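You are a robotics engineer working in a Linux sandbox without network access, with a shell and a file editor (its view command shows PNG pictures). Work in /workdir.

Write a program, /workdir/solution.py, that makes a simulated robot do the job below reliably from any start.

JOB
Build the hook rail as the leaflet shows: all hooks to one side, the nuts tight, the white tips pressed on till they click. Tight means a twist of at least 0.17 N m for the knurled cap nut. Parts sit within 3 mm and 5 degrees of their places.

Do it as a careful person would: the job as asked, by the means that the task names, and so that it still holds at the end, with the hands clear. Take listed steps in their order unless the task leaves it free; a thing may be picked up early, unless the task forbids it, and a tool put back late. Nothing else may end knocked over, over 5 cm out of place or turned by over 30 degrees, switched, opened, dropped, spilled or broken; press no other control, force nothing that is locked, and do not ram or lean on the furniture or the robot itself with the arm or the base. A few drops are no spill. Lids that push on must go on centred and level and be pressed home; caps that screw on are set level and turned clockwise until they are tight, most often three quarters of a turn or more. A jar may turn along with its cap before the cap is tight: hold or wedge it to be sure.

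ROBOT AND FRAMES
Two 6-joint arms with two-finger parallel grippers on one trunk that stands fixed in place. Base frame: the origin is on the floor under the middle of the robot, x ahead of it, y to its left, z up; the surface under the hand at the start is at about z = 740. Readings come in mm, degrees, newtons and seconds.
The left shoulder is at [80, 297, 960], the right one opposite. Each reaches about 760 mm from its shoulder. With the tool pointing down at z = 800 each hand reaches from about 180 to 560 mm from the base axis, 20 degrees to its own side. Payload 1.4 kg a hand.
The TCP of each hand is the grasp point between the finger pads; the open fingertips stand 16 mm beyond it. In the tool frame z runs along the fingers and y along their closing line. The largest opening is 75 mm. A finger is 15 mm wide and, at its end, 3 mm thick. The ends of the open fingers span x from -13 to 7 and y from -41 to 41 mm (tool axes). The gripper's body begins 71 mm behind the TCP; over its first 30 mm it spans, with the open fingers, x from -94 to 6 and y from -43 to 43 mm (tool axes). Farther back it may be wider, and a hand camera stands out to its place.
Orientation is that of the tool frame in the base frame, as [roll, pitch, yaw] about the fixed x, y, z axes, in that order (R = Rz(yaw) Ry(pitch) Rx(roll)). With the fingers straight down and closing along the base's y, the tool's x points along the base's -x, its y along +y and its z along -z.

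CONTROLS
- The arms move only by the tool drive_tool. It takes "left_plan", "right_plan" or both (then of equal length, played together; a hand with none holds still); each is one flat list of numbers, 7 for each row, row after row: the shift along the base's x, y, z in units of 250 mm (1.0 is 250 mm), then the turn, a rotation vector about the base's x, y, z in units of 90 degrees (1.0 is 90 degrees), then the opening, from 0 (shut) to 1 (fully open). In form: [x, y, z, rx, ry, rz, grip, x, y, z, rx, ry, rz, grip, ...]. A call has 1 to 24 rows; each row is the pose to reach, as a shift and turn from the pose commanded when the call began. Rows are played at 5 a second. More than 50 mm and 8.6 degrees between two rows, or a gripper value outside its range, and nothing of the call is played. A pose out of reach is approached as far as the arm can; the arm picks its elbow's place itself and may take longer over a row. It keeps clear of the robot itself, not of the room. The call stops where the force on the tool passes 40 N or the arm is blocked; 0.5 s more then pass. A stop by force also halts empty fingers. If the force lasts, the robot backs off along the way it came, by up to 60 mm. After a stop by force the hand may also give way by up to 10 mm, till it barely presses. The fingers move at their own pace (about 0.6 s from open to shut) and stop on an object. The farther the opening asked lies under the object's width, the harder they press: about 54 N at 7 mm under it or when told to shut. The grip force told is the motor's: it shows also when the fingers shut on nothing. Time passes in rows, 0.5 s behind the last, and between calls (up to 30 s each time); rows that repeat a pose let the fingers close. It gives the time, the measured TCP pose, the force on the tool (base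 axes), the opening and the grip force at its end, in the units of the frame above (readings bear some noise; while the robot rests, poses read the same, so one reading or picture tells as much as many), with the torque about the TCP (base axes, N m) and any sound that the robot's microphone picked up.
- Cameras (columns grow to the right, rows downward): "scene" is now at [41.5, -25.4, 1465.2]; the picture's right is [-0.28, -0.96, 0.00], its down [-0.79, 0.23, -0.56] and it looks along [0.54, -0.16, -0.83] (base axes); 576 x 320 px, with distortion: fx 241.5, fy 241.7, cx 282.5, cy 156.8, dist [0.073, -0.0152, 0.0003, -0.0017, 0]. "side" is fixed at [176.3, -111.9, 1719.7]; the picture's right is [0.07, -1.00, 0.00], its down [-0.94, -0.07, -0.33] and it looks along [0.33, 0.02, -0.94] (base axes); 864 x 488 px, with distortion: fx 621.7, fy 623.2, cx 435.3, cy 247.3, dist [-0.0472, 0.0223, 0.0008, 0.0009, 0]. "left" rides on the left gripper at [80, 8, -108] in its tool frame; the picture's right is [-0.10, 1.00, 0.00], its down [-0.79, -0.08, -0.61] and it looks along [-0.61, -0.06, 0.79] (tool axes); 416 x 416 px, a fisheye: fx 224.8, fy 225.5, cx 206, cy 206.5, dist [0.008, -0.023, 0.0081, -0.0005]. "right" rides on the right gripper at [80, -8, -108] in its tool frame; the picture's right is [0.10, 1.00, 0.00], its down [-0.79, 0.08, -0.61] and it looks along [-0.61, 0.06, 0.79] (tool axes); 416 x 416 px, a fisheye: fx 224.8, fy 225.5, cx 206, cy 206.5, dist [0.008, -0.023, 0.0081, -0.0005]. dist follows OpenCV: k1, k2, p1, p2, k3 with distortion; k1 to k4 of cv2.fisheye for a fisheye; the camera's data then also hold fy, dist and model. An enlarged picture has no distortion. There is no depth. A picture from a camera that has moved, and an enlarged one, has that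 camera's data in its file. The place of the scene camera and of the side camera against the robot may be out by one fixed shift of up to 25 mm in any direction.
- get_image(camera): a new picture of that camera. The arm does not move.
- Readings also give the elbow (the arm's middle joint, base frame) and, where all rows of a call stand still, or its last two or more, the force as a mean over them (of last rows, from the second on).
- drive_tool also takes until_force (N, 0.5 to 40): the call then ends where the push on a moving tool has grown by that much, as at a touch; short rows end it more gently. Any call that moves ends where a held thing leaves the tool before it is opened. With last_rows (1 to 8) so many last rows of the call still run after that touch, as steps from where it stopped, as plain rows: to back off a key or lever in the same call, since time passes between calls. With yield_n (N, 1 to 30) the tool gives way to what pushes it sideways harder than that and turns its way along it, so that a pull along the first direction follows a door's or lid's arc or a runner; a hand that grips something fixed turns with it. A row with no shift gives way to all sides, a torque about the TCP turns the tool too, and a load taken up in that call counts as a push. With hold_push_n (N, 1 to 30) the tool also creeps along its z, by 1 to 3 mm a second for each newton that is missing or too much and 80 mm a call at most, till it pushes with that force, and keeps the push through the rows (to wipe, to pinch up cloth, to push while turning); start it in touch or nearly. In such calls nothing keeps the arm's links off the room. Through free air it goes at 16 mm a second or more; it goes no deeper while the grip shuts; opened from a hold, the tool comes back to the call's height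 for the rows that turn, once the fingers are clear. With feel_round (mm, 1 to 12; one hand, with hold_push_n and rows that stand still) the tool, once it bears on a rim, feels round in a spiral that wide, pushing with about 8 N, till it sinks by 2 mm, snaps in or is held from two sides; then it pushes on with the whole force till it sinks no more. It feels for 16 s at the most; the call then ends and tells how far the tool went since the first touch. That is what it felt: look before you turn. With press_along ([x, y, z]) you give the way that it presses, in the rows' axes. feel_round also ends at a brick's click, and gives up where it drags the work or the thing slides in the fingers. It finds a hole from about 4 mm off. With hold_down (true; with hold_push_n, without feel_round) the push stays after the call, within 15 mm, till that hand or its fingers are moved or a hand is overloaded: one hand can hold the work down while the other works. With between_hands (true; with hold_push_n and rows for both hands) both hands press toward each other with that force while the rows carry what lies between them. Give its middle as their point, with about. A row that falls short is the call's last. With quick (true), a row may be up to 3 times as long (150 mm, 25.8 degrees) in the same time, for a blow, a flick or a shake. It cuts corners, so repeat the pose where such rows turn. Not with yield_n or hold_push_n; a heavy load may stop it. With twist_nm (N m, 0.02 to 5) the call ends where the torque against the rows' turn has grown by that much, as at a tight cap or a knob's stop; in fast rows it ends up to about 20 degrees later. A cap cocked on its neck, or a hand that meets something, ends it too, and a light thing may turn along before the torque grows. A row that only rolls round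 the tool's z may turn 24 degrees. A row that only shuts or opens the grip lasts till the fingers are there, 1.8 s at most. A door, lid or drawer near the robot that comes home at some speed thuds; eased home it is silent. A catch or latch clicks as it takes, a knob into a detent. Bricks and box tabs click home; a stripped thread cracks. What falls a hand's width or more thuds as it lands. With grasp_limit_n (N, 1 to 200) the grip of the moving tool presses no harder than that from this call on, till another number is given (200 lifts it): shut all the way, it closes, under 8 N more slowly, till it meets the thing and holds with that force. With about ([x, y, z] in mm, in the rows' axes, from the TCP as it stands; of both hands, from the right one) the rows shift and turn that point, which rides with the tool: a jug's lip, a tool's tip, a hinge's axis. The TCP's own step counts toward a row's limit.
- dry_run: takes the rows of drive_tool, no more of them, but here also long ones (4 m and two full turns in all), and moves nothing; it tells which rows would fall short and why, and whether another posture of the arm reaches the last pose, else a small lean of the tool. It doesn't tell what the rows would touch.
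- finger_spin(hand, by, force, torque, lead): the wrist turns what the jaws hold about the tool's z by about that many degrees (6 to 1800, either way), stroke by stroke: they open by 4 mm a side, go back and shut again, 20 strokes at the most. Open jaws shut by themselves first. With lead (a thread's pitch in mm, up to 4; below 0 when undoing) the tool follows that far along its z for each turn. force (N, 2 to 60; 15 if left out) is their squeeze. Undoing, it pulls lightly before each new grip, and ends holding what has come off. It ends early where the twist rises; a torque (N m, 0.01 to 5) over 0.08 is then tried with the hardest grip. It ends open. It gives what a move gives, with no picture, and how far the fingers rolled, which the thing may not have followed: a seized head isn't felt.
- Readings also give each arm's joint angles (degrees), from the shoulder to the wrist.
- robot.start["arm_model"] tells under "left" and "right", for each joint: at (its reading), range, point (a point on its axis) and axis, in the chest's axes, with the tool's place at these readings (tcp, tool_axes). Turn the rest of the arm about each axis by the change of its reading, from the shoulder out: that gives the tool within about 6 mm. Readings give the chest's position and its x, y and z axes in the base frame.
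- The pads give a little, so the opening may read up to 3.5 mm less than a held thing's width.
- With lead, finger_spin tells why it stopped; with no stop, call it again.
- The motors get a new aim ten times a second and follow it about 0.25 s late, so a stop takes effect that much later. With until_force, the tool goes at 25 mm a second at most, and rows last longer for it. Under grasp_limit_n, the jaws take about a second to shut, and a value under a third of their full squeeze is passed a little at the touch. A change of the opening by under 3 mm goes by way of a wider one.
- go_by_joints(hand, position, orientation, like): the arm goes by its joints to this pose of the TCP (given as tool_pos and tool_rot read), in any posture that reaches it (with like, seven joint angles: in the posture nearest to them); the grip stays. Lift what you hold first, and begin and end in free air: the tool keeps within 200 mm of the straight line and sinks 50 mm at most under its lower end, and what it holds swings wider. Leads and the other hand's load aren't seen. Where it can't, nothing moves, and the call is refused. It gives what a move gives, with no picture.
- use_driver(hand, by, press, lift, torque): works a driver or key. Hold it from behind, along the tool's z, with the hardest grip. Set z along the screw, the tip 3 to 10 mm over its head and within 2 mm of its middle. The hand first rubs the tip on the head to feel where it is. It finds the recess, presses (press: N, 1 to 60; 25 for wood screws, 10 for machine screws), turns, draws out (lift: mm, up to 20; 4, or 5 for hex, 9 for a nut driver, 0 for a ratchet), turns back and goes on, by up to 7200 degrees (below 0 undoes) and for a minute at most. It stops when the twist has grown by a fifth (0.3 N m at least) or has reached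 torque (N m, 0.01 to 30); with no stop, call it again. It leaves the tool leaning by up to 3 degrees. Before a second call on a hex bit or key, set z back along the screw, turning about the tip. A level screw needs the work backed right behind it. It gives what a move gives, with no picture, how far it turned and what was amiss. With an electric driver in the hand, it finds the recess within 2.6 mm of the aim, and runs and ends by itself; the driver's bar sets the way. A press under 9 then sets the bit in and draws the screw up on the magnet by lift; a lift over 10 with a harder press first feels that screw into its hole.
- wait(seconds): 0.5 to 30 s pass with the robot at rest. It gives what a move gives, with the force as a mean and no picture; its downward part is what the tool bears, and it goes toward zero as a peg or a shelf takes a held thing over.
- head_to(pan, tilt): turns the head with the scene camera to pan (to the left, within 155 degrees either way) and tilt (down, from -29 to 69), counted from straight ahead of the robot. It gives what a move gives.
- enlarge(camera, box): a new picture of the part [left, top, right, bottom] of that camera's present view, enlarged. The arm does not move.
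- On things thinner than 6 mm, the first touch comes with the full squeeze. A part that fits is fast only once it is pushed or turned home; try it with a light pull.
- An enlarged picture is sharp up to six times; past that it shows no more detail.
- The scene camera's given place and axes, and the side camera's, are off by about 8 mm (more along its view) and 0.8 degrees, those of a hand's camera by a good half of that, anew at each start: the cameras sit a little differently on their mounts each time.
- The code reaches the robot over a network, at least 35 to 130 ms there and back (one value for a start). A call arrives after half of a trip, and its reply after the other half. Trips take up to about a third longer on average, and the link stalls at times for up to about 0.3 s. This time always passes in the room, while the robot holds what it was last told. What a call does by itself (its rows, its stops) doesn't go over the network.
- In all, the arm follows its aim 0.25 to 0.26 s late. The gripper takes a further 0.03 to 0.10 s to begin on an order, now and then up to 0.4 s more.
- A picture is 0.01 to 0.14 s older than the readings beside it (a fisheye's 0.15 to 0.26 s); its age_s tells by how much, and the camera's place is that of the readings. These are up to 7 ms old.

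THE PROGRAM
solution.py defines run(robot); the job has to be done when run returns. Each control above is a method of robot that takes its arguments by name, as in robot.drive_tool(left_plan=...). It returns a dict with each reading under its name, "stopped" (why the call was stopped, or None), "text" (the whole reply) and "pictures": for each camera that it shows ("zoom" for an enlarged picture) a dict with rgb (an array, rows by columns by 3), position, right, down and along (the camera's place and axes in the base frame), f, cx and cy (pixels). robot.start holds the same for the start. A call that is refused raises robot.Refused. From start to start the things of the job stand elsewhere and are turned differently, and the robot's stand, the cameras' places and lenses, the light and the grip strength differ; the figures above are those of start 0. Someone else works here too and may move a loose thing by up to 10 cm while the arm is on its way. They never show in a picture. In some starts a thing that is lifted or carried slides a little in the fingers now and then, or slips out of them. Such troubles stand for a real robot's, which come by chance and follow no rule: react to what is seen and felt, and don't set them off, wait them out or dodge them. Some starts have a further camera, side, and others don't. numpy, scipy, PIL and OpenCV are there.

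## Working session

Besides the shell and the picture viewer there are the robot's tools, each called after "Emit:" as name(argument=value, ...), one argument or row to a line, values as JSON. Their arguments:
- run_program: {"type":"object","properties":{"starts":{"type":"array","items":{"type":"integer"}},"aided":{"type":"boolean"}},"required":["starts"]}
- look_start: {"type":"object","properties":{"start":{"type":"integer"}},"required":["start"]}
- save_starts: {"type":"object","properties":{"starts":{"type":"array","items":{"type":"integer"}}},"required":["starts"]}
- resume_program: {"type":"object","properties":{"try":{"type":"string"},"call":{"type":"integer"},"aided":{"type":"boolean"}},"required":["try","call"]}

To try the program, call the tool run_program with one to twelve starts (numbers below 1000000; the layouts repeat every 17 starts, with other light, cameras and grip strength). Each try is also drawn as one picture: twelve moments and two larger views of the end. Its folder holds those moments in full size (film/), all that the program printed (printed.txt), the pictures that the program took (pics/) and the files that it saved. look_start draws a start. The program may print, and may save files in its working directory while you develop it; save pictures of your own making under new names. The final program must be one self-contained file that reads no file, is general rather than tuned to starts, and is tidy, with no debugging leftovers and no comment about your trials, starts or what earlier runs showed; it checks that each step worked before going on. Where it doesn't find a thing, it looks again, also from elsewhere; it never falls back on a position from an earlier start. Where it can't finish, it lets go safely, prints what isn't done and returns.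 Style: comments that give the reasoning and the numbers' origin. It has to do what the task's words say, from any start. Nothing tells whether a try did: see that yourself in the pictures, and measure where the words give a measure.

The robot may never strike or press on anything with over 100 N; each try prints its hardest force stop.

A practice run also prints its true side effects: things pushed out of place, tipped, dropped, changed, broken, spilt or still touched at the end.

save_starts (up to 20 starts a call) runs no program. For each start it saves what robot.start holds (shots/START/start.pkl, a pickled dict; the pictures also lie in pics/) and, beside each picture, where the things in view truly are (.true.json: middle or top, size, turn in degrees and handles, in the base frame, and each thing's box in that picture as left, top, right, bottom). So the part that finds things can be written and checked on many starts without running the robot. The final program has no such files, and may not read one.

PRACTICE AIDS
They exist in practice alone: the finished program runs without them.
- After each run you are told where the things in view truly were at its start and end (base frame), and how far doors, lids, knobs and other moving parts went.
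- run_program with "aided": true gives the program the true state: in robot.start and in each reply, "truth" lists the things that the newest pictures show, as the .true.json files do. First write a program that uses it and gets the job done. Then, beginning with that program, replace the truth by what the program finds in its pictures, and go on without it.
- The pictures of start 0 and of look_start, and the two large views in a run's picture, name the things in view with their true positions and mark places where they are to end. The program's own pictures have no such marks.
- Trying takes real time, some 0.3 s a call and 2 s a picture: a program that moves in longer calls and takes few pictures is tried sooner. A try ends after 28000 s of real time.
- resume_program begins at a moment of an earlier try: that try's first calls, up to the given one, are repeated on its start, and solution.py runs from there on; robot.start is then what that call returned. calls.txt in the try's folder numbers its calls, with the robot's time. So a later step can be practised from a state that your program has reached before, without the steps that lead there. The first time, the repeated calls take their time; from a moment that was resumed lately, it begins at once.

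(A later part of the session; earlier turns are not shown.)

Emit:
run_program(
  starts=[17,18,19,20,21,22,25,28,31,33],
)

```text
start 17: the program ran to its end; ended at 1447 s after 631 calls; force stops 0; side effects: none; picture: runs/031_start17/film.png
truly, at the start (base frame, mm): wall plate middle [487.0, -138.0, 768.0], turned -90.0 degrees; face bar middle [575.0, -69.0, 757.0], turned -81.0 degrees; rail spacer middle [523.0, 304.0, 748.0], turned -119.0 degrees; rail hook middle [403.0, -452.0, 760.0], turned -122.0 degrees; rail spacer middle [493.0, 129.0, 748.0], turned 161.0 degrees; rail hook middle [586.0, -410.0, 760.0], turned -82.0 degrees; rail spacer middle [556.0, 155.0, 748.0], turned 39.0 degrees; rail hook middle [341.0, -45.0, 760.0], turned -179.0 degrees; rail spacer middle [620.0, 281.0, 748.0], turned 179.0 degrees; rail hook middle [467.0, -376.0, 760.0], turned 100.0 degrees; knurled cap nut middle [711.0, 161.0, 751.0], turned 44.0 degrees; hook tip middle [293.0, -337.0, 748.0], turned 42.0 degrees; knurled cap nut middle [448.0, 168.0, 751.0], turned 7.0 degrees; hook tip middle [377.0, -276.0, 748.0], turned -166.0 degrees; knurled cap nut middle [443.0, 219.0, 751.0], turned 146.0 degrees; hook tip middle [276.0, 68.0, 748.0], turned -169.0 degrees
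truly, at the end (base frame, mm): wall plate middle [487.0, -138.0, 768.0], turned -90.0 degrees; face bar middle [535.0, -85.0, 743.0], turned -89.0 degrees; rail spacer middle [488.0, -180.0, 756.0], turned -116.0 degrees; rail hook middle [403.0, -452.0, 760.0], turned -122.0 degrees; rail spacer middle [487.0, -10.0, 756.0], turned 142.0 degrees; rail hook middle [586.0, -410.0, 760.0], turned -82.0 degrees; rail spacer middle [487.0, -95.0, 756.0], turned 151.0 degrees; rail hook middle [341.0, -45.0, 760.0], turned -179.0 degrees; rail spacer middle [488.0, -265.0, 756.0], turned 86.0 degrees; rail hook middle [467.0, -376.0, 760.0], turned 100.0 degrees; knurled cap nut middle [711.0, 161.0, 751.0], turned 44.0 degrees; hook tip middle [293.0, -337.0, 748.0], turned 42.0 degrees; knurled cap nut middle [448.0, 168.0, 751.0], turned 7.0 degrees; hook tip middle [377.0, -276.0, 748.0], turned -166.0 degrees; knurled cap nut middle [443.0, 219.0, 751.0], turned 146.0 degrees; hook tip middle [276.0, 68.0, 748.0], turned -169.0 degrees

start 18: the program ran to its end; ended at 1249 s after 613 calls; force stops 0; side effects: none; picture: runs/031_start18/film.png
truly, at the start (base frame, mm): wall plate middle [407.0, -201.0, 768.0], turned -89.0 degrees; face bar middle [483.0, -127.0, 757.0], turned -89.0 degrees; rail spacer middle [433.0, 20.0, 748.0], turned -17.0 degrees; rail hook middle [242.0, -442.0, 760.0], turned 63.0 degrees; rail spacer middle [548.0, -53.0, 748.0], turned -172.0 degrees; rail hook middle [492.0, -555.0, 760.0], turned -179.0 degrees; rail spacer middle [303.0, 52.0, 748.0], turned -90.0 degrees; rail hook middle [408.0, -443.0, 760.0], turned 168.0 degrees; rail spacer middle [470.0, 80.0, 748.0], turned 111.0 degrees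; rail hook middle [239.0, -350.0, 760.0], turned -34.0 degrees; knurled cap nut middle [241.0, -71.0, 751.0], turned 38.0 degrees; hook tip middle [295.0, -113.0, 748.0], turned -74.0 degrees; knurled cap nut middle [600.0, 71.0, 751.0], turned -148.0 degrees; hook tip middle [190.0, -32.0, 748.0], turned -166.0 degrees; knurled cap nut middle [380.0, 220.0, 751.0], turned 11.0 degrees; hook tip middle [221.0, -525.0, 748.0], turned -110.0 degrees
truly, at the end (base frame, mm): wall plate middle [417.0, -201.0, 768.0], turned -92.0 degrees; face bar middle [372.0, -186.0, 743.0], turned -92.0 degrees; rail spacer middle [418.0, -159.0, 756.0], turned -1.0 degrees; rail hook middle [242.0, -442.0, 760.0], turned 63.0 degrees; rail spacer middle [415.0, -244.0, 756.0], turned 167.0 degrees; rail hook middle [492.0, -555.0, 760.0], turned -179.0 degrees; rail spacer middle [420.0, -74.0, 756.0], turned -121.0 degrees; rail hook middle [408.0, -443.0, 760.0], turned 168.0 degrees; rail spacer middle [413.0, -329.0, 756.0], turned 77.0 degrees; rail hook middle [239.0, -350.0, 760.0], turned -34.0 degrees; knurled cap nut middle [241.0, -71.0, 751.0], turned 38.0 degrees; hook tip middle [323.0, -548.0, 748.0], turned -163.0 degrees; knurled cap nut middle [600.0, 71.0, 751.0], turned -148.0 degrees; hook tip middle [190.0, -32.0, 748.0], turned -166.0 degrees; knurled cap nut middle [380.0, 220.0, 751.0], turned 11.0 degrees; hook tip middle [221.0, -525.0, 748.0], turned -110.0 degrees

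start 19: the program ran to its end; ended at 776 s after 381 calls; force stops 0; side effects: none; picture: runs/031_start19/film.png
truly, at the start (base frame, mm): wall plate middle [489.0, -133.0, 768.0], turned -85.0 degrees; face bar middle [580.0, -100.0, 757.0], turned -90.0 degrees; rail spacer middle [453.0, 232.0, 748.0], turned -14.0 degrees; rail hook middle [308.0, -235.0, 760.0], turned 92.0 degrees; rail spacer middle [415.0, 129.0, 748.0], turned -157.0 degrees; rail hook middle [604.0, -423.0, 760.0], turned -107.0 degrees; rail spacer middle [435.0, 181.0, 748.0], turned -90.0 degrees; rail hook middle [482.0, -371.0, 760.0], turned -39.0 degrees; rail spacer middle [634.0, 271.0, 748.0], turned 0.0 degrees; rail hook middle [344.0, -447.0, 760.0], turned -62.0 degrees; knurled cap nut middle [670.0, 86.0, 751.0], turned -3.0 degrees; hook tip middle [416.0, -113.0, 748.0], turned -19.0 degrees; knurled cap nut middle [390.0, -19.0, 751.0], turned 114.0 degrees; hook tip middle [281.0, -275.0, 748.0], turned 13.0 degrees; knurled cap nut middle [364.0, -179.0, 751.0], turned 126.0 degrees; hook tip middle [383.0, -75.0, 748.0], turned 69.0 degrees
truly, at the end (base frame, mm): wall plate middle [489.0, -133.0, 768.0], turned -85.0 degrees; face bar middle [439.0, -136.0, 743.0], turned -84.0 degrees; rail spacer middle [492.0, -175.0, 756.0], turned -91.0 degrees; rail hook middle [308.0, -235.0, 760.0], turned 92.0 degrees; rail spacer middle [477.0, -6.0, 756.0], turned -169.0 degrees; rail hook middle [604.0, -423.0, 760.0], turned -107.0 degrees; rail spacer middle [485.0, -91.0, 756.0], turned -116.0 degrees; rail hook middle [482.0, -371.0, 760.0], turned -39.0 degrees; rail spacer middle [501.0, -260.0, 756.0], turned -95.0 degrees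; rail hook middle [344.0, -447.0, 760.0], turned -62.0 degrees; knurled cap nut middle [670.0, 86.0, 751.0], turned -3.0 degrees; hook tip middle [413.0, -113.0, 748.0], turned -18.0 degrees; knurled cap nut middle [312.0, -52.0, 751.0], turned 149.0 degrees; hook tip middle [281.0, -275.0, 748.0], turned 13.0 degrees; knurled cap nut middle [364.0, -179.0, 751.0], turned 126.0 degrees; hook tip middle [375.0, -330.0, 748.0], turned 33.0 degrees

start 20: the program ran to its end; ended at 802 s after 428 calls; force stops 0; side effects: none; picture: runs/031_start20/film.png
truly, at the start (base frame, mm): wall plate middle [430.0, -150.0, 768.0], turned -90.0 degrees; face bar middle [521.0, -100.0, 757.0], turned -89.0 degrees; rail spacer middle [334.0, -41.0, 748.0], turned -64.0 degrees; rail hook middle [279.0, -348.0, 760.0], turned 92.0 degrees; rail spacer middle [376.0, 166.0, 748.0], turned -37.0 degrees; rail hook middle [594.0, -368.0, 760.0], turned 31.0 degrees; rail spacer middle [340.0, 121.0, 748.0], turned 76.0 degrees; rail hook middle [373.0, -564.0, 760.0], turned 117.0 degrees; rail spacer middle [589.0, 28.0, 748.0], turned 107.0 degrees; rail hook middle [557.0, -483.0, 760.0], turned -108.0 degrees; knurled cap nut middle [301.0, 61.0, 751.0], turned -91.0 degrees; hook tip middle [298.0, 118.0, 748.0], turned -134.0 degrees; knurled cap nut middle [548.0, 133.0, 751.0], turned 55.0 degrees; hook tip middle [230.0, -2.0, 748.0], turned 136.0 degrees; knurled cap nut middle [653.0, 90.0, 751.0], turned -38.0 degrees; hook tip middle [331.0, -103.0, 748.0], turned 135.0 degrees
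truly, at the end (base frame, mm): wall plate middle [436.0, -150.0, 768.0], turned -91.0 degrees; face bar middle [391.0, -150.0, 743.0], turned -91.0 degrees; rail spacer middle [439.0, -23.0, 756.0], turned -64.0 degrees; rail hook middle [279.0, -348.0, 760.0], turned 92.0 degrees; rail spacer middle [435.0, -193.0, 756.0], turned -80.0 degrees; rail hook middle [594.0, -368.0, 760.0], turned 31.0 degrees; rail spacer middle [437.0, -108.0, 756.0], turned 125.0 degrees; rail hook middle [373.0, -564.0, 760.0], turned 117.0 degrees; rail spacer middle [433.0, -278.0, 756.0], turned 74.0 degrees; rail hook middle [557.0, -483.0, 760.0], turned -108.0 degrees; knurled cap nut middle [301.0, 61.0, 751.0], turned -91.0 degrees; hook tip middle [298.0, 118.0, 748.0], turned -134.0 degrees; knurled cap nut middle [548.0, 133.0, 751.0], turned 55.0 degrees; hook tip middle [230.0, -2.0, 748.0], turned 136.0 degrees; knurled cap nut middle [653.0, 90.0, 751.0], turned -38.0 degrees; hook tip middle [286.0, -72.0, 748.0], turned 145.0 degrees

start 21: the program ran to its end; ended at 952 s after 558 calls; force stops 0; side effects: none; picture: runs/031_start21/film.png
truly, at the start (base frame, mm): wall plate middle [448.0, -292.0, 768.0], turned -90.0 degrees; face bar middle [530.0, -145.0, 757.0], turned -94.0 degrees; rail spacer middle [254.0, -267.0, 748.0], turned 160.0 degrees; rail hook middle [602.0, -367.0, 760.0], turned -179.0 degrees; rail spacer middle [344.0, -136.0, 748.0], turned 138.0 degrees; rail hook middle [331.0, -268.0, 760.0], turned -139.0 degrees; rail spacer middle [393.0, -44.0, 748.0], turned -138.0 degrees; rail hook middle [354.0, -541.0, 760.0], turned 20.0 degrees; rail spacer middle [350.0, -30.0, 748.0], turned 106.0 degrees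; rail hook middle [334.0, -333.0, 760.0], turned 90.0 degrees; knurled cap nut middle [496.0, 86.0, 751.0], turned 95.0 degrees; hook tip middle [601.0, -51.0, 748.0], turned -91.0 degrees; knurled cap nut middle [454.0, 28.0, 751.0], turned 10.0 degrees; hook tip middle [375.0, -203.0, 748.0], turned 30.0 degrees; knurled cap nut middle [522.0, 135.0, 751.0], turned 103.0 degrees; hook tip middle [405.0, 87.0, 748.0], turned 27.0 degrees
truly, at the end (base frame, mm): wall plate middle [448.0, -292.0, 768.0], turned -90.0 degrees; face bar middle [448.0, -293.0, 767.0], turned -90.0 degrees; rail spacer middle [448.0, -165.0, 756.0], turned 111.0 degrees; rail hook middle [602.0, -367.0, 760.0], turned -179.0 degrees; rail spacer middle [448.0, -250.0, 756.0], turned 122.0 degrees; rail hook middle [331.0, -268.0, 760.0], turned -139.0 degrees; rail spacer middle [449.0, -420.0, 756.0], turned 163.0 degrees; rail hook middle [354.0, -541.0, 760.0], turned 20.0 degrees; rail spacer middle [448.0, -335.0, 756.0], turned 47.0 degrees; rail hook middle [334.0, -333.0, 760.0], turned 90.0 degrees; knurled cap nut middle [496.0, 86.0, 751.0], turned 95.0 degrees; hook tip middle [601.0, -51.0, 748.0], turned -91.0 degrees; knurled cap nut middle [454.0, 28.0, 751.0], turned 10.0 degrees; hook tip middle [375.0, -203.0, 748.0], turned 30.0 degrees; knurled cap nut middle [522.0, 135.0, 751.0], turned 103.0 degrees; hook tip middle [405.0, 87.0, 748.0], turned 27.0 degrees

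start 22: the program ran to its end; ended at 858 s after 519 calls; force stops 0; side effects: none; picture: runs/031_start22/film.png
truly, at the start (base frame, mm): wall plate middle [468.0, -179.0, 768.0], turned -91.0 degrees; face bar middle [577.0, -179.0, 757.0], turned -98.0 degrees; rail spacer middle [393.0, -75.0, 748.0], turned 10.0 degrees; rail hook middle [684.0, -532.0, 760.0], turned 35.0 degrees; rail spacer middle [355.0, 79.0, 748.0], turned -61.0 degrees; rail hook middle [423.0, -537.0, 760.0], turned 84.0 degrees; rail spacer middle [287.0, 39.0, 748.0], turned -44.0 degrees; rail hook middle [350.0, -251.0, 760.0], turned 101.0 degrees; rail spacer middle [468.0, 73.0, 748.0], turned 94.0 degrees; rail hook middle [471.0, -461.0, 760.0], turned 92.0 degrees; knurled cap nut middle [291.0, 174.0, 751.0], turned -41.0 degrees; hook tip middle [571.0, 49.0, 748.0], turned -149.0 degrees; knurled cap nut middle [346.0, -13.0, 751.0], turned 38.0 degrees; hook tip middle [378.0, -398.0, 748.0], turned 31.0 degrees; knurled cap nut middle [302.0, -87.0, 751.0], turned 150.0 degrees; hook tip middle [633.0, 111.0, 748.0], turned 141.0 degrees
truly, at the end (base frame, mm): wall plate middle [468.0, -179.0, 768.0], turned -91.0 degrees; face bar middle [468.0, -178.0, 767.0], turned -91.0 degrees; rail spacer middle [472.0, -52.0, 756.0], turned -62.0 degrees; rail hook middle [684.0, -532.0, 760.0], turned 35.0 degrees; rail spacer middle [467.0, -221.0, 756.0], turned -32.0 degrees; rail hook middle [423.0, -537.0, 760.0], turned 84.0 degrees; rail spacer middle [469.0, -136.0, 756.0], turned -87.0 degrees; rail hook middle [350.0, -251.0, 760.0], turned 101.0 degrees; rail spacer middle [465.0, -307.0, 756.0], turned 56.0 degrees; rail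 hook middle [471.0, -461.0, 760.0], turned 92.0 degrees; knurled cap nut middle [291.0, 174.0, 751.0], turned -41.0 degrees; hook tip middle [571.0, 49.0, 748.0], turned -149.0 degrees; knurled cap nut middle [346.0, -13.0, 751.0], turned 38.0 degrees; hook tip middle [378.0, -398.0, 748.0], turned 31.0 degrees; knurled cap nut middle [302.0, -87.0, 751.0], turned 150.0 degrees; hook tip middle [633.0, 111.0, 748.0], turned 141.0 degrees

start 25: the program ran to its end; ended at 961 s after 568 calls; force stops 0; side effects: none; picture: runs/031_start25/film.png
truly, at the start (base frame, mm): wall plate middle [431.0, -71.0, 768.0], turned -86.0 degrees; face bar middle [544.0, -72.0, 757.0], turned -91.0 degrees; rail spacer middle [227.0, 171.0, 748.0], turned -32.0 degrees; rail hook middle [369.0, -444.0, 760.0], turned -74.0 degrees; rail spacer middle [479.0, 195.0, 748.0], turned -173.0 degrees; rail hook middle [432.0, -314.0, 760.0], turned 101.0 degrees; rail spacer middle [585.0, 149.0, 748.0], turned -16.0 degrees; rail hook middle [317.0, -211.0, 760.0], turned 114.0 degrees; rail spacer middle [606.0, 88.0, 748.0], turned 61.0 degrees; rail hook middle [573.0, -360.0, 760.0], turned 77.0 degrees; knurled cap nut middle [565.0, 308.0, 751.0], turned 154.0 degrees; hook tip middle [275.0, 132.0, 748.0], turned 88.0 degrees; knurled cap nut middle [497.0, 315.0, 751.0], turned -175.0 degrees; hook tip middle [374.0, 196.0, 748.0], turned -175.0 degrees; knurled cap nut middle [286.0, -129.0, 751.0], turned 156.0 degrees; hook tip middle [373.0, -361.0, 748.0], turned -90.0 degrees
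truly, at the end (base frame, mm): wall plate middle [431.0, -71.0, 768.0], turned -86.0 degrees; face bar middle [430.0, -71.0, 767.0], turned -86.0 degrees; rail spacer middle [422.0, 56.0, 756.0], turned -77.0 degrees; rail hook middle [369.0, -444.0, 760.0], turned -74.0 degrees; rail spacer middle [428.0, -28.0, 756.0], turned 133.0 degrees; rail hook middle [432.0, -314.0, 760.0], turned 101.0 degrees; rail spacer middle [441.0, -198.0, 756.0], turned -83.0 degrees; rail hook middle [317.0, -211.0, 760.0], turned 114.0 degrees; rail spacer middle [435.0, -113.0, 756.0], turned 5.0 degrees; rail hook middle [573.0, -360.0, 760.0], turned 77.0 degrees; knurled cap nut middle [565.0, 308.0, 751.0], turned 154.0 degrees; hook tip middle [275.0, 132.0, 748.0], turned 88.0 degrees; knurled cap nut middle [497.0, 315.0, 751.0], turned -175.0 degrees; hook tip middle [374.0, 196.0, 748.0], turned -175.0 degrees; knurled cap nut middle [286.0, -129.0, 751.0], turned 156.0 degrees; hook tip middle [373.0, -361.0, 748.0], turned -90.0 degrees

start 28: the program ran to its end; ended at 973 s after 504 calls; force stops 0; side effects: none; picture: runs/031_start28/film.png
truly, at the start (base frame, mm): wall plate middle [478.0, -206.0, 768.0], turned -85.0 degrees; face bar middle [596.0, -344.0, 757.0], turned -86.0 degrees; rail spacer middle [502.0, 39.0, 748.0], turned 81.0 degrees; rail hook middle [337.0, -361.0, 760.0], turned -131.0 degrees; rail spacer middle [335.0, 18.0, 748.0], turned 99.0 degrees; rail hook middle [415.0, -573.0, 760.0], turned -147.0 degrees; rail spacer middle [598.0, -78.0, 748.0], turned -176.0 degrees; rail hook middle [683.0, -593.0, 760.0], turned -154.0 degrees; rail spacer middle [591.0, -8.0, 748.0], turned 179.0 degrees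; rail hook middle [346.0, -449.0, 760.0], turned 89.0 degrees; knurled cap nut middle [347.0, -215.0, 751.0], turned 135.0 degrees; hook tip middle [402.0, -116.0, 748.0], turned -57.0 degrees; knurled cap nut middle [333.0, -72.0, 751.0], turned -157.0 degrees; hook tip middle [284.0, -212.0, 748.0], turned 96.0 degrees; knurled cap nut middle [363.0, 137.0, 751.0], turned 88.0 degrees; hook tip middle [501.0, -425.0, 748.0], turned 177.0 degrees
truly, at the end (base frame, mm): wall plate middle [478.0, -206.0, 768.0], turned -85.0 degrees; face bar middle [442.0, -220.0, 748.0], turned -85.0 degrees; rail spacer middle [474.0, -164.0, 756.0], turned 56.0 degrees; rail hook middle [337.0, -361.0, 760.0], turned -131.0 degrees; rail spacer middle [467.0, -78.0, 756.0], turned 5.0 degrees; rail hook middle [415.0, -573.0, 760.0], turned -147.0 degrees; rail spacer middle [482.0, -248.0, 756.0], turned 160.0 degrees; rail hook middle [683.0, -593.0, 760.0], turned -154.0 degrees; rail spacer middle [491.0, -333.0, 756.0], turned 135.0 degrees; rail hook middle [346.0, -449.0, 760.0], turned 89.0 degrees; knurled cap nut middle [347.0, -215.0, 751.0], turned 135.0 degrees; hook tip middle [301.0, 3.0, 748.0], turned -12.0 degrees; knurled cap nut middle [333.0, -72.0, 751.0], turned -157.0 degrees; hook tip middle [284.0, -212.0, 748.0], turned 96.0 degrees; knurled cap nut middle [363.0, 137.0, 751.0], turned 88.0 degrees; hook tip middle [300.0, -539.0, 748.0], turned -138.0 degrees

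start 31: the program ran to its end; ended at 940 s after 524 calls; force stops 0; side effects: none; picture: runs/031_start31/film.png
truly, at the start (base frame, mm): wall plate middle [463.0, -57.0, 768.0], turned -102.0 degrees; face bar middle [571.0, -100.0, 757.0], turned -91.0 degrees; rail spacer middle [628.0, -33.0, 748.0], turned 17.0 degrees; rail hook middle [685.0, -364.0, 760.0], turned 8.0 degrees; rail spacer middle [453.0, 155.0, 748.0], turned 111.0 degrees; rail hook middle [450.0, -442.0, 760.0], turned 129.0 degrees; rail spacer middle [282.0, -15.0, 748.0], turned -28.0 degrees; rail hook middle [500.0, -287.0, 760.0], turned -138.0 degrees; rail spacer middle [495.0, 227.0, 748.0], turned -118.0 degrees; rail hook middle [521.0, -535.0, 760.0], turned 120.0 degrees; knurled cap nut middle [541.0, 153.0, 751.0], turned -153.0 degrees; hook tip middle [412.0, -295.0, 748.0], turned 36.0 degrees; knurled cap nut middle [395.0, 144.0, 751.0], turned 90.0 degrees; hook tip middle [328.0, -157.0, 748.0], turned 130.0 degrees; knurled cap nut middle [617.0, 221.0, 751.0], turned -63.0 degrees; hook tip middle [310.0, -254.0, 748.0], turned -49.0 degrees
truly, at the end (base frame, mm): wall plate middle [464.0, -57.0, 768.0], turned -102.0 degrees; face bar middle [435.0, -53.0, 751.0], turned -100.0 degrees; rail spacer middle [455.0, -98.0, 756.0], turned 36.0 degrees; rail hook middle [685.0, -364.0, 760.0], turned 8.0 degrees; rail spacer middle [472.0, -16.0, 756.0], turned 103.0 degrees; rail hook middle [450.0, -442.0, 760.0], turned 129.0 degrees; rail spacer middle [490.0, 68.0, 756.0], turned -72.0 degrees; rail hook middle [500.0, -287.0, 760.0], turned -138.0 degrees; rail spacer middle [438.0, -182.0, 756.0], turned 160.0 degrees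; rail hook middle [521.0, -535.0, 760.0], turned 120.0 degrees; knurled cap nut middle [541.0, 153.0, 751.0], turned -153.0 degrees; hook tip middle [412.0, -295.0, 748.0], turned 36.0 degrees; knurled cap nut middle [395.0, 144.0, 751.0], turned 90.0 degrees; hook tip middle [328.0, -157.0, 748.0], turned 130.0 degrees; knurled cap nut middle [617.0, 221.0, 751.0], turned -63.0 degrees; hook tip middle [310.0, -254.0, 748.0], turned -49.0 degrees

start 33: the program ran to its end; ended at 1034 s after 571 calls; force stops 0; side effects: none; picture: runs/031_start33/film.png
truly, at the start (base frame, mm): wall plate middle [522.0, -158.0, 768.0], turned -88.0 degrees; face bar middle [607.0, -175.0, 757.0], turned -85.0 degrees; rail spacer middle [477.0, 238.0, 748.0], turned 174.0 degrees; rail hook middle [352.0, -236.0, 760.0], turned 130.0 degrees; rail spacer middle [341.0, 176.0, 748.0], turned -160.0 degrees; rail hook middle [490.0, -430.0, 760.0], turned 110.0 degrees; rail spacer middle [714.0, 210.0, 748.0], turned -114.0 degrees; rail hook middle [425.0, -212.0, 760.0], turned 172.0 degrees; rail spacer middle [598.0, 27.0, 748.0], turned -152.0 degrees; rail hook middle [674.0, -583.0, 760.0], turned 11.0 degrees; knurled cap nut middle [351.0, 37.0, 751.0], turned -102.0 degrees; hook tip middle [556.0, 144.0, 748.0], turned -169.0 degrees; knurled cap nut middle [410.0, 52.0, 751.0], turned 91.0 degrees; hook tip middle [553.0, -355.0, 748.0], turned -25.0 degrees; knurled cap nut middle [530.0, 210.0, 751.0], turned 89.0 degrees; hook tip middle [359.0, -168.0, 748.0], turned -110.0 degrees
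truly, at the end (base frame, mm): wall plate middle [522.0, -158.0, 768.0], turned -88.0 degrees; face bar middle [485.0, -163.0, 749.0], turned -86.0 degrees; rail spacer middle [523.0, -201.0, 756.0], turned 36.0 degrees; rail hook middle [352.0, -236.0, 760.0], turned 130.0 degrees; rail spacer middle [517.0, -31.0, 756.0], turned 172.0 degrees; rail hook middle [490.0, -430.0, 760.0], turned 110.0 degrees; rail spacer middle [527.0, -286.0, 756.0], turned 110.0 degrees; rail hook middle [425.0, -212.0, 760.0], turned 172.0 degrees; rail spacer middle [521.0, -116.0, 756.0], turned 156.0 degrees; rail hook middle [674.0, -583.0, 760.0], turned 11.0 degrees; knurled cap nut middle [351.0, 37.0, 751.0], turned -102.0 degrees; hook tip middle [556.0, 144.0, 748.0], turned -169.0 degrees; knurled cap nut middle [401.0, -36.0, 751.0], turned 83.0 degrees; hook tip middle [553.0, -355.0, 748.0], turned -25.0 degrees; knurled cap nut middle [530.0, 210.0, 751.0], turned 89.0 degrees; hook tip middle [359.0, -168.0, 748.0], turned -110.0 degrees
```

```bash
cd /workdir; for d in runs/031_start*; do echo "$d"; awk '/STATE spacer/{p=1} p' $d/log.txt | grep "DROP\|LIES\|== relay\|SETBACK\|STOP\|DONE\|fallen bar \[.*\] \[.*\] \[" | uniq | sed 's/SETBACK/!!/' | cut -c1-135 | awk '{k=$0; sub(/ [0-9.]*$/,"",k); if(k!=p) print "   "$0; p=k}' | head -28; done
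```

```text
runs/031_start17
   DROP 0 0.14 [56.8 51.1 60.3] rest [86.  70.3 15. ]
   fallen bar [ 526.2 -110.5  748.2] [ 4.1  0.6 15.3] [85.4 85.4 84.5 77.1 77.  76.6]
   LIES fallen bar [35.7 49.8  6.5] [ 3.3  0.6 15.3]
   == relay fallen bar -20 -90 5 flat bar right 1.30 [ 528.1 -110.9  745.5] [582.  -93.  757.9] 9.46 493.50
   !! the fingers missed a fallen bar 547.10
   fallen bar [ 528.3 -109.5  748.3] [ 4.   0.6 14.8] [89.6 89.4 85.1 73.2 71.6 71.1]
   == relay fallen bar -20 -90 5 flat bar right 1.30 [ 530.2 -109.9  745.5] [582.  -93.  757.9] 9.46 557.40
   !! the fingers missed a fallen bar 611.80
   fallen bar [ 655.  -137.6  750.3] [-6.1 -0.1 58.8] [76.8 76.7 75.6 75.5 74.5 70.7]
   == relay fallen bar 0 90 0 bar on edge right 2.50 [ 652.6 -137.2  753. ] [591.  -91.5 767.6] 9.46 722.70
   !! the fingers missed a fallen bar 748.00
   fallen bar [ 653.6 -150.3  750.4] [-6.1 -0.1 58.6] [76.8 75.5 75.3 74.1 72.4 69.9]
   == relay fallen bar 0 90 0 bar on edge right 2.50 [ 651.3 -149.9  753. ] [591.  -91.5 767.6] 9.46 857.20
   !! the fingers missed a fallen bar 884.30
   fallen bar [ 656.3 -124.4  750.4] [-6.1 -0.1 58.8] [74.6 73.8 73.2 72.2 71.6 69.9]
   == relay fallen bar 10 90 0 bar on edge right 2.50 [ 654. -124.  753.] [591.  -91.5 767.6] 9.46 997.30
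   !! the fingers missed a fallen bar 1024.00
   fallen bar [ 655.  -137.1  750.3] [-6.1 -0.  58.7] [78.4 78.2 76.6 73.9 73.9 71.7]
   == relay fallen bar 10 90 0 bar on edge right 2.50 [ 652.7 -136.6  753. ] [591.  -91.5 767.6] 9.46 1136.50
   !! the fingers missed a fallen bar 1161.30
   fallen bar [ 656.3 -124.2  750.3] [-6.1 -0.1 58.9] [76.9 76.2 76.  74.6 74.1 69.9]
   == relay fallen bar 0 90 -5 bar on edge right 2.50 [ 654.  -123.8  753. ] [591.  -91.5 767.6] 9.46 1273.00
   !! the fingers missed a fallen bar 1297.90
   fallen bar [ 656.4 -124.3  750.3] [-6.1 -0.1 58.8] [76.6 76.1 75.4 73.7 71.7 71. ]
   == relay fallen bar 20 90 0 bar on edge right 2.50 [ 654.  -123.9  753. ] [591.  -91.5 767.6] 9.46 1408.90
   !! the fingers missed a fallen bar 1435.70
runs/031_start18
   DROP 0 0.50 [10.7 30.9 72.1] rest [77.2 72.7 15.8]
   fallen bar [ 455.7 -161.5  749.3] [ 0.2 -0.1 20. ] [80.3 80.2 79.1 77.6 75.9 74.6]
   LIES fallen bar [33.3 31.2 10.8] [-0.8 -0.1 20. ]
   == relay fallen bar 10 90 -10 bar right 2.50 [ 455.9 -161.6  749. ] [ 499.  -119.3  754. ] 1.73 393.80
   DROP 1 0.82 [-28.7   6.6  73.9] rest [77.2 72.7 15.8]
   fallen bar [ 391.9 -185.5  749.2] [  1.    0.1 -29.9] [97.4 97.2 97.  95.5 95.1 72.7]
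   LIES fallen bar [-46.8   7.5   9.8] [  0.    0.1 -29.9]
   == relay fallen bar 0 90 20 flat bar right 0.30 [ 392.5 -185.7  748. ] [ 498.5 -119.3  757.9] 1.73 502.00
   !! the fingers met something beside a fallen bar 552.60
   fallen bar [ 392.3 -185.5  749. ] [  1.    0.  -30.1] [95.2 95.1 95.  94.4 93.6 73.2]
   == relay tip 0 0.00 0.00 tip right 1.30 [ 344.2 -251.   740. ] [280.  20. 740.] 61.00 561.80
   !! no hand can get at a fallen bar 619.00
   fallen bar [ 391.9 -184.2  749.8] [  1.    0.1 -27.6] [97.2 97.1 96.6 96.6 95.1 94.7]
   !! no hand can get at a fallen bar 658.70
   fallen bar [ 391.6 -185.4  750. ] [  1.1   0.1 -27.7] [96.5 96.2 96.  95.  94.9 73.1]
   !! no hand can get at a fallen bar 658.70
   fallen bar [ 392.  -186.6  749.3] [  1.    0.1 -29.9] [96.1 95.6 95.3 93.8 93.3 72.9]
   == relay fallen bar 0 90 20 flat bar right 0.30 [ 392.9 -187.   747.5] [ 499.4 -149.3  757.9] 1.73 658.70
   DROP 2 0.67 [-7.  15.1 71. ] rest [76.9 72.1 15.8]
   fallen bar [ 390.7 -177.2  749.1] [  0.8   0.2 -29.7] [96.8 96.7 95.4 93.2 92.5 72.9]
   LIES fallen bar [-46.8  15.7   9.8] [  0.1   0.2 -29.7]
   == relay fallen bar 0 90 20 flat bar right 0.30 [ 391.2 -177.4  748. ] [ 498.5 -119.3  757.9] 1.73 838.10
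   !! the fingers missed a fallen bar 891.10
   fallen bar [ 373.5 -176.1  750.4] [  1.1   0.1 -41.3] [83.5 83.  80.1 79.1 78.  77.8]
   == relay tip 0 0.00 0.00 tip right 1.30 [ 310.2 -105.2  740. ] [ 340. -540.  740.] -49.01 900.20
   !! no hand can get at a fallen bar 960.90
   fallen bar [ 370.7 -175.4  748.4] [1.4 0.9 3.8] [83.8 82.4 76.1 75.9 75.7 74.2]
   == relay fallen bar 0 90 -10 flat bar right 0.30 [ 373.  -176.5  743.5] [ 499.  -119.3  754. ] 1.73 996.00
runs/031_start19
   DROP 0 0.93 [-43.6  -0.5  70.6] rest [95.2 23.5 14.7]
   fallen bar [ 421.9 -144.7  747.9] [6.1 0.8 0.5] [84.8 79.9 79.9 78.3 78.2 76. ]
   LIES fallen bar [-51.    1.6   3.2] [1.5 0.8 0.5]
   == relay nut 0 0.00 0.00 nut right 1.30 [378.8 -29.5 740. ] [300. -60. 740.] 44.66 436.50
   == relay tip 0 0.00 0.00 tip right 1.30 [370.2 -85.3 740. ] [ 360. -340.  740.] -5.34 496.00
   !! no hand can get at a fallen bar 548.10
   fallen bar [ 421.3 -144.6  748.4] [6.1 0.8 0.7] [84.6 81.1 81.1 80.4 79.3 72.7]
   !! no hand can get at a fallen bar 584.20
   fallen bar [ 421.9 -144.8  747.7] [6.1 0.8 0.5] [85.1 81.4 79.4 79.1 76.3 75.2]
   !! no hand can get at a fallen bar 584.20
   fallen bar [ 421.8 -144.3  748.2] [6.1 0.7 0.6] [85.2 81.6 80.2 80.  79.4 78. ]
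   !! no hand can get at a fallen bar 584.20
   fallen bar [ 421.8 -144.7  747.8] [6.1 0.8 0.5] [85.3 82.1 81.7 81.1 75.2 72.7]
   !! no hand can get at a fallen bar 584.20
   fallen bar [ 421.8 -144.7  747.8] [6.1 0.8 0.5] [85.3 81.6 81.2 80.9 75.2 74.9]
   !! no hand can get at a fallen bar 584.20
   fallen bar [ 421.3 -144.6  748.4] [6.1 0.8 0.7] [85.8 82.  81.6 81.6 73.5 73.3]
   !! no hand can get at a fallen bar 584.20
   fallen bar [ 422.  -144.8  747.8] [6.1 0.8 0.5] [85.7 80.7 79.6 78.8 77.6 74.7]
   !! no hand can get at a fallen bar 584.20
runs/031_start20
   DROP 0 0.34 [36.8 30.  62.6] rest [91.  50.8 14.8]
   fallen bar [ 500.  -110.2  748.3] [ 1.5  0.3 16.7] [90.8 90.  89.2 75.8 74.2 73.5]
   LIES fallen bar [38.2 30.1  5.8] [ 1.8  0.3 16.7]
   == relay fallen bar 0 90 -5 flat bar right 0.30 [ 502.2 -110.6  745. ] [555.1 -90.3 754. ] 1.39 348.40
   DROP 1 1.00 [-41.3   0.8  72.1] rest [91.  50.8 14.8]
   fallen bar [ 410.9 -137.3  747.7] [-0.8  0.5  0.3] [87.1 87.1 85.3 84.7 84.  75.6]
   LIES fallen bar [-49.6   1.9   2.3] [-0.5  0.5  0.3]
   == relay tip 0 0.00 0.00 tip right 1.30 [363.9 -92.9 740. ] [320. -60. 740.] 49.66 466.30
   !! no hand can get at a fallen bar 523.20
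   fallen bar [ 410.7 -139.5  748.1] [-0.6  0.9  0.2] [88.7 87.1 85.  82.8 75.7 74.9]
   !! no hand can get at a fallen bar 560.80
   fallen bar [ 411.  -137.4  747.7] [-0.8  0.5  0.3] [88.1 86.6 84.8 84.3 76.5 74.5]
   !! no hand can get at a fallen bar 560.80
   fallen bar [ 411.  -137.6  747.7] [-0.6  0.9  0.2] [88.9 86.6 84.7 84.1 75.1 74. ]
   !! no hand can get at a fallen bar 560.80
   fallen bar [ 409.  -134.6  751. ] [-0.5  1.   1.8] [87.5 87.4 86.6 84.6 82.2 76.4]
   == relay fallen bar 0 90 -10 flat bar right 0.30 [ 412.9 -136.   743.5] [ 555.9 -120.3  754. ] 1.39 560.80
   !! the fingers missed a fallen bar 709.30
   fallen bar [ 422.3 -139.4  750. ] [ -1.3   0.1 120.8] [86.3 85.9 84.9 84.9 84.7 84.4]
   == relay fallen bar 20 90 0 bar on edge right 2.50 [ 419.1 -138.3  756. ] [563.8 -90.1 767.6] 1.39 718.50
   !! a fallen bar is not where it was 749.80
   fallen bar [ 422.2 -141.3  750.2] [ -1.3   0.  120.4] [86.6 85.2 85.1 84.8 84.4 84.2]
   == relay fallen bar 0 90 -15 bar on edge right 2.50 [ 419.  -140.4  756. ] [563.8 -90.1 767.6] 1.39 760.40
   !! a fallen bar is not where it was 789.60
   fallen bar [ 420.6 -136.7  749.7] [-1.1  0.4 -3.4] [86.  84.6 84.1 84.1 83.7 83.6]
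   !! no hand can get at a fallen bar 800.10
runs/031_start21
   DROP 0 0.74 [-0.4 28.3 75.5] rest [ 83.1 148.2  14.9]
   fallen bar [ 414.6 -264.9  750.2] [  0.8   0.4 -30. ] [81.3 80.7 78.9 78.6 78.3 77.4]
   LIES fallen bar [-39.5  31.3   9.4] [  0.4   0.4 -30. ]
   == relay fallen bar 10 90 20 flat bar right 1.30 [ 415.5 -265.5  748.5] [ 534.7 -177.7  757.9] -3.98 389.20
   DROP 1 0.16 [65.3 94.5 63.8] rest [ 83.1 148.2  14.9]
   LIES bar [62.9 97.4 14.9] [-3.8 -0.  -0. ]
   DROP 2 0.96 [-42.9   0.1  73.5] rest [ 83.1 148.2  14.9]
   fallen bar [ 406.1 -293.4  749.9] [ -1.7   0.8 -25.3] [80.3 76.9 76.5 73.3 73.  73. ]
   LIES fallen bar [-48.7   3.2   9.9] [ -2.2   0.8 -25.3]
   == relay fallen bar 0 90 10 flat bar right 2.50 [ 406.5 -293.7  749. ] [ 536.8 -147.8  757.9] -3.98 601.40
   DROP 3 0.48 [31.8 63.7 69.9] rest [ 83.1 148.2  14.9]
   fallen bar [ 485.5 -230.6  749.1] [-0.5 -0.7 24.1] [90.  89.2 89.1 64.5 63.3 62.9]
   LIES fallen bar [31.4 65.4  8.9] [-0.9 -0.7 24.1]
   == relay fallen bar 0 90 -10 flat bar right 2.50 [ 486.2 -231.   748. ] [ 537.3 -147.8  754. ] -3.98 741.60
   !! the fingers missed a fallen bar 782.80
   fallen bar [ 493.5 -233.4  750.6] [-1.  -0.4 88.8] [83.3 82.7 73.4 68.  66.  64.1]
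   == relay fallen bar 0 90 0 bar on edge right 2.50 [ 490.  -231.7  756. ] [ 546.  -148.4  767.6] -3.98 791.90
   DONE
runs/031_start22
   DROP 0 0.65 [-10.8   3.   68.6] rest [109.9   2.6  14.5]
   fallen bar [ 441.6 -170.   749.7] [ -2.8   0.1 -31. ] [81.8 81.7 81.4 80.9 79.5 78.8]
   LIES fallen bar [-34.8   4.8   8.5] [ -1.5   0.1 -31. ]
   !! no hand can get at a fallen bar 350.60
   fallen bar [ 439.6 -170.   749.9] [ -2.3   0.9 -13.2] [84.  83.7 83.4 82.4 82.3 82.1]
   == relay fallen bar 0 90 0 flat bar right 2.50 [ 441.5 -170.8  746.5] [ 586.7 -176.1  757.9] -8.11 350.60
   DROP 1 0.26 [45.   5.6 62.2] rest [109.9   2.6  14.5]
   fallen bar [ 518.2 -170.7  749.6] [-4.9  0.1 11.6] [87.6 87.3 87.1 60.5 58.8 58.7]
   LIES fallen bar [43.6  5.5  6. ] [-3.5  0.1 11.6]
   == relay fallen bar 20 90 0 flat bar right 2.50 [ 521.  -171.6  745.5] [ 586.7 -176.1  757.9] -8.11 486.30
   DROP 2 0.50 [16.9  4.5 65.2] rest [109.9   2.6  14.5]
   fallen bar [ 513.  -173.6  749.5] [-3.2 -0.3 15.7] [85.2 84.6 83.8 59.6 59.3 58.3]
   LIES fallen bar [38.7  2.4  5.5] [-1.9 -0.3 15.7]
   == relay fallen bar 10 90 -5 flat bar right 1.30 [ 516.  -174.5  745. ] [ 586.7 -176.1  757.9] -8.11 591.20
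   DROP 3 0.86 [-31.9   0.9  70.6] rest [109.9   2.6  14.5]
   fallen bar [ 444.8 -172.5  748.8] [ -2.1   0.  -32.8] [92.4 92.2 92.1 91.5 79.2 77.5]
   LIES fallen bar [-32.2   2.6   8.5] [ -0.7   0.  -32.8]
   !! no hand can get at a fallen bar 700.80
   fallen bar [ 445.2 -172.5  748.8] [ -2.3  -0.3 -32.9] [90.5 90.  89.5 88.9 77.  75.9]
   == relay fallen bar -10 -90 -20 flat bar right 0.30 [ 445.1 -172.5  749. ] [ 582.5 -205.8  757.9] -8.11 700.80
   DONE
runs/031_start25
   DROP 0 0.60 [18.6  1.7 64.9] rest [112.5  -8.6  13.1]
   fallen bar [471.6 -69.  748.4] [ 2.3 -0.2 13.2] [93.4 92.1 90.9 77.2 72.1 71.8]
   LIES fallen bar [41.  -1.1  4.6] [-1.6 -0.2 13.2]
   == relay fallen bar 20 90 0 flat bar right 2.50 [473.3 -69.2 745.5] [544.7 -71.9 757.9] -0.13 505.90
   DROP 1 0.45 [17.1  0.2 65.8] rest [112.5  -8.6  13.1]
   fallen bar [489.3 -69.5 747.6] [-0.8  0.1  7.6] [92.8 92.8 92.6 90.8 90.6 90.2]
   LIES fallen bar [60.5 -3.1  1.1] [-4.7  0.1  7.6]
   == relay fallen bar 0 90 -5 flat bar right 2.50 [492.9 -69.9 742. ] [544.7 -71.9 757.9] -0.13 617.60
   DROP 2 0.15 [75.  -2.9 58.9] rest [112.5  -8.6  13.1]
   fallen bar [499.5 -68.4 748.1] [1.6 0.6 1.2] [89.9 87.9 86.9 85.7 76.2 74.7]
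   LIES fallen bar [70.1 -2.6  2.6] [-2.3  0.6  1.2]
   == relay fallen bar 0 90 0 flat bar right 2.50 [502.5 -68.8 743.5] [544.7 -71.9 757.9] -0.13 724.80
   DROP 3 0.97 [-41.8  -0.2  72.6] rest [112.5  -8.6  13.1]
   fallen bar [390.1 -73.5 748.4] [  4.6   0.3 -13.1] [89.  87.  83.8 82.4 82.4 82.2]
   LIES fallen bar [-46.4   0.9   3.6] [  0.2   0.3 -13.1]
   == relay fallen bar 0 90 0 flat bar right 1.30 [392.  -73.8 744.5] [544.7 -71.9 757.9] -0.13 826.50
   DONE
runs/031_start28
   DROP 0 0.30 [ 64.6 -96.2  57.9] rest [ 107.5 -150.5   15.1]
   fallen bar [ 545.4 -293.9  748.7] [ 5.6 -0.   0.3] [97.4 97.1 96.5 65.5 61.  60.9]
   LIES fallen bar [ 64.3 -95.4   1.1] [ 0.5 -0.   0.3]
   == relay fallen bar 0 -90 0 flat bar right 2.50 [ 551.7 -297.3  740. ] [ 599.1 -348.3  757.9] 5.05 369.20
   DROP 1 0.79 [-17.2 -16.8  69.2] rest [ 107.5 -150.5   15.1]
   fallen bar [ 431.9 -224.5  749.9] [  4.1   0.2 -24.8] [83.1 82.6 82.4 78.5 78.4 75.9]
   LIES fallen bar [-47.  -13.4   8.1] [ -1.    0.2 -24.8]
   == relay fallen bar -10 90 10 flat bar right 0.30 [ 433.5 -225.4  747. ] [ 599.1 -348.3  757.9] 5.05 469.40
   DROP 2 0.81 [-15.8 -14.8  68.7] rest [ 107.5 -150.5   15.1]
   fallen bar [ 441.  -221.9  749.9] [  5.5  -0.  -32.8] [88.2 88.1 87.6 87.3 75.2 74.9]
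   LIES fallen bar [-38.2 -11.2   9.1] [  0.5  -0.  -32.8]
   == relay tip 0 0.00 0.00 tip right 1.30 [ 503.6 -430.9  740. ] [ 300. -540.  740.] -44.93 596.40
   == relay tip 0 0.00 0.00 tip right 1.30 [ 400.4 -119.1  740. ] [300.   0. 740.] 55.07 652.30
   !! no hand can get at a fallen bar 706.50
   fallen bar [ 442.6 -222.1  749.8] [  5.5  -0.  -32.8] [89.1 88.3 87.3 87.3 87.3 74.6]
   !! no hand can get at a fallen bar 745.90
   fallen bar [ 441.2 -222.1  749.7] [  5.5  -0.  -32.9] [88.  87.8 87.  86.9 74.8 74.4]
   !! no hand can get at a fallen bar 745.90
   fallen bar [ 439.5 -221.6  750. ] [  5.6  -0.  -33. ] [85.7 85.6 85.4 84.4 84.4 73.9]
   !! no hand can get at a fallen bar 745.90
   fallen bar [ 441.3 -222.1  749.5] [  5.5  -0.  -32.8] [87.1 87.1 86.9 86.5 74.4 74.3]
   !! no hand can get at a fallen bar 745.90
   fallen bar [ 442.6 -222.1  749.8] [  5.5  -0.  -32.7] [87.2 86.8 86.7 86.7 86.2 74.8]
   !! no hand can get at a fallen bar 745.90
   fallen bar [ 441.1 -222.   749.8] [  5.5  -0.  -32.8] [86.6 86.4 86.  85.8 84.7 74.7]
   !! no hand can get at a fallen bar 745.90
   fallen bar [ 439.7 -221.7  749.6] [  5.5  -0.  -33. ] [86.3 85.9 84.7 84.6 84.2 74.4]
   !! no hand can get at a fallen bar 745.90
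runs/031_start31
   DROP 0 0.18 [ 74.8 -14.1  58.2] rest [116.1 -18.3  14.4]
   fallen bar [540.9 -74.3 747.7] [-3.3  0.3  5.2] [96.7 96.6 96.3 95.9 92.1 91.6]
   LIES fallen bar [ 70.9 -11.6   4.9] [9.  0.3 5.2]
   == relay fallen bar 20 90 -5 bar right 2.50 [543.2 -74.6 744.5] [585.4 -90.8 757.9] -0.91 441.60
   DROP 1 0.82 [-34.8  -0.5  69.4] rest [116.1 -18.3  14.4]
   fallen bar [439.  -40.8 749.4] [-11.   -0.5 -15.2] [87.  86.9 86.7 81.8 81.7 80.1]
   LIES fallen bar [-21.1  -1.2  20.9] [ -0.6  -0.5 -15.2]
   == relay fallen bar 10 90 0 bar right 2.50 [432.7 -40.4 760.5] [585.4 -90.8 757.9] -0.91 557.80
   !! the fingers missed a fallen bar 601.90
   fallen bar [439.3 -41.3 749.3] [-11.   -0.5 -15.2] [84.7 84.2 83.7 82.4 81.9 81.5]
   == relay fallen bar 0 90 0 bar right 2.50 [432.6 -41.1 761. ] [585.4 -90.8 757.9] -0.91 612.10
   !! a fallen bar is not where it was 645.20
   fallen bar [439.9 -41.1 750.1] [-10.4   0.4 -30.8] [85.8 84.9 80.9 80.6 80.4 80.2]
   == relay fallen bar 0 90 0 bar right 0.30 [435.4 -40.8 758. ] [585.4 -90.8 757.9] -0.91 655.20
   !! the fingers missed a fallen bar 700.10
   fallen bar [450.1 -42.7 750.2] [-10.1  -0.2 -29.6] [84.8 84.2 83.4 82.8 82.7 74.7]
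   == relay fallen bar 10 90 0 bar right 1.30 [445.3 -42.4 758.5] [585.4 -90.8 757.9] -0.91 709.90
   !! a fallen bar is not where it was 740.10
   fallen bar [449.6 -42.3 750.4] [-10.1  -0.2 -29.6] [86.6 86.4 83.5 83.2 81.5 81.4]
   == relay fallen bar 20 90 5 bar right 2.50 [445.  -42.  758.5] [585.4 -90.8 757.9] -0.91 750.90
   !! a fallen bar is not where it was 780.00
   fallen bar [450.1 -42.9 750.2] [-10.1  -0.2 -29.6] [85.9 85.3 84.5 83.1 82.9 74.5]
   == relay fallen bar 0 90 0 bar right 1.30 [445.3 -42.6 758.5] [585.4 -90.8 757.9] -0.91 790.60
   !! a fallen bar is not where it was 824.80
   fallen bar [450.3 -43.4 750.2] [-10.1  -0.3 -29.6] [85.2 83.5 83.1 81.8 81.4 78.3]
   == relay fallen bar -10 90 0 bar right 2.50 [445.2 -43.1 759. ] [ 585.  -120.8  757.9] -0.91 837.00
   !! a fallen bar is not where it was 877.20
   fallen bar [450.1 -42.7 750.2] [-10.1  -0.2 -29.6] [85.3 85.2 83.5 81.7 81.6 75.4]
runs/031_start33
   DROP 0 0.47 [18.3 -8.2 65.2] rest [ 84.5 -18.9  14.2]
   fallen bar [ 555.5 -163.   750. ] [ 3.  -0.4  0.1] [82.6 82.4 78.  67.2 66.6 65.2]
   LIES fallen bar [ 26.9 -10.4   8.2] [ 1.3 -0.4  0.1]
   == relay fallen bar 10 90 0 flat bar right 2.50 [ 557.  -163.4  748. ] [ 614.4 -170.2  757.9] 5.57 550.60
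   DROP 1 0.87 [-32.7  -2.   71.7] rest [ 85.2 -21.6  14.2]
   fallen bar [ 489.1 -159.6  749.7] [  5.   -0.4 -12.4] [87.5 86.4 86.3 85.6 85.2 84.2]
   LIES fallen bar [-24.8   3.1  20.7] [ -0.9  -0.4 -12.4]
   == relay fallen bar 10 90 0 bar right 2.50 [ 482.  -157.5  760.5] [ 614.4 -170.2  757.9] 5.57 647.60
   !! the fingers missed a fallen bar 689.80
   fallen bar [ 490.2 -159.1  749.9] [  4.9  -0.5 -12.7] [88.9 87.3 86.9 86.8 86.4 85.5]
   == relay fallen bar 0 90 0 bar right 2.50 [ 483.  -156.8  761. ] [ 614.4 -170.2  757.9] 5.57 698.80
   !! the fingers missed a fallen bar 738.70
   fallen bar [ 490.2 -159.1  749.9] [  4.9  -0.5 -12.7] [88.5 88.4 87.4 87.1 87.  86.7]
   == relay fallen bar 20 90 0 bar right 2.50 [ 483.  -156.8  761. ] [ 614.4 -170.2  757.9] 5.57 748.50
   !! a fallen bar is not where it was 777.90
   fallen bar [ 491.2 -158.4  750.4] [  5.   -0.3 -14.4] [88.8 88.7 88.5 88.3 87.9 86.7]
   == relay fallen bar 0 90 0 bar right 2.50 [ 484.6 -156.2  760.5] [ 614.4 -170.2  757.9] 5.57 787.50
   !! the fingers missed a fallen bar 827.00
   fallen bar [ 490.2 -159.1  749.9] [  4.9  -0.6 -12.7] [88.  87.8 87.7 86.7 86.6 85.5]
   == relay fallen bar 10 90 0 bar right 2.50 [ 483.  -156.8  761. ] [ 614.4 -170.2  757.9] 5.57 836.80
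   !! the fingers missed a fallen bar 876.10
   fallen bar [ 489.  -159.6  749.7] [  5.   -0.4 -12.4] [87.2 87.2 86.7 86.7 86.2 86.1]
   == relay fallen bar 0 -90 0 bar right 2.50 [ 481.9 -157.5  760.5] [ 614.4 -170.2  757.9] 5.57 885.30
   !! a fallen bar is not where it was 922.40
   fallen bar [ 490.1 -158.9  750.1] [  4.9  -0.6 -12.7] [89.4 89.2 88.7 87.4 87.2 86.9]
   == relay fallen bar -10 90 0 bar right 2.50 [ 482.6 -156.6  761.5] [ 614.4 -170.2  757.9] 5.57 933.70
   !! the fingers missed a fallen bar 976.50
   fallen bar [ 490.2 -159.   749.9] [  4.9  -0.6 -12.7] [88.8 87.8 86.7 86.7 86.6 85.3]
```

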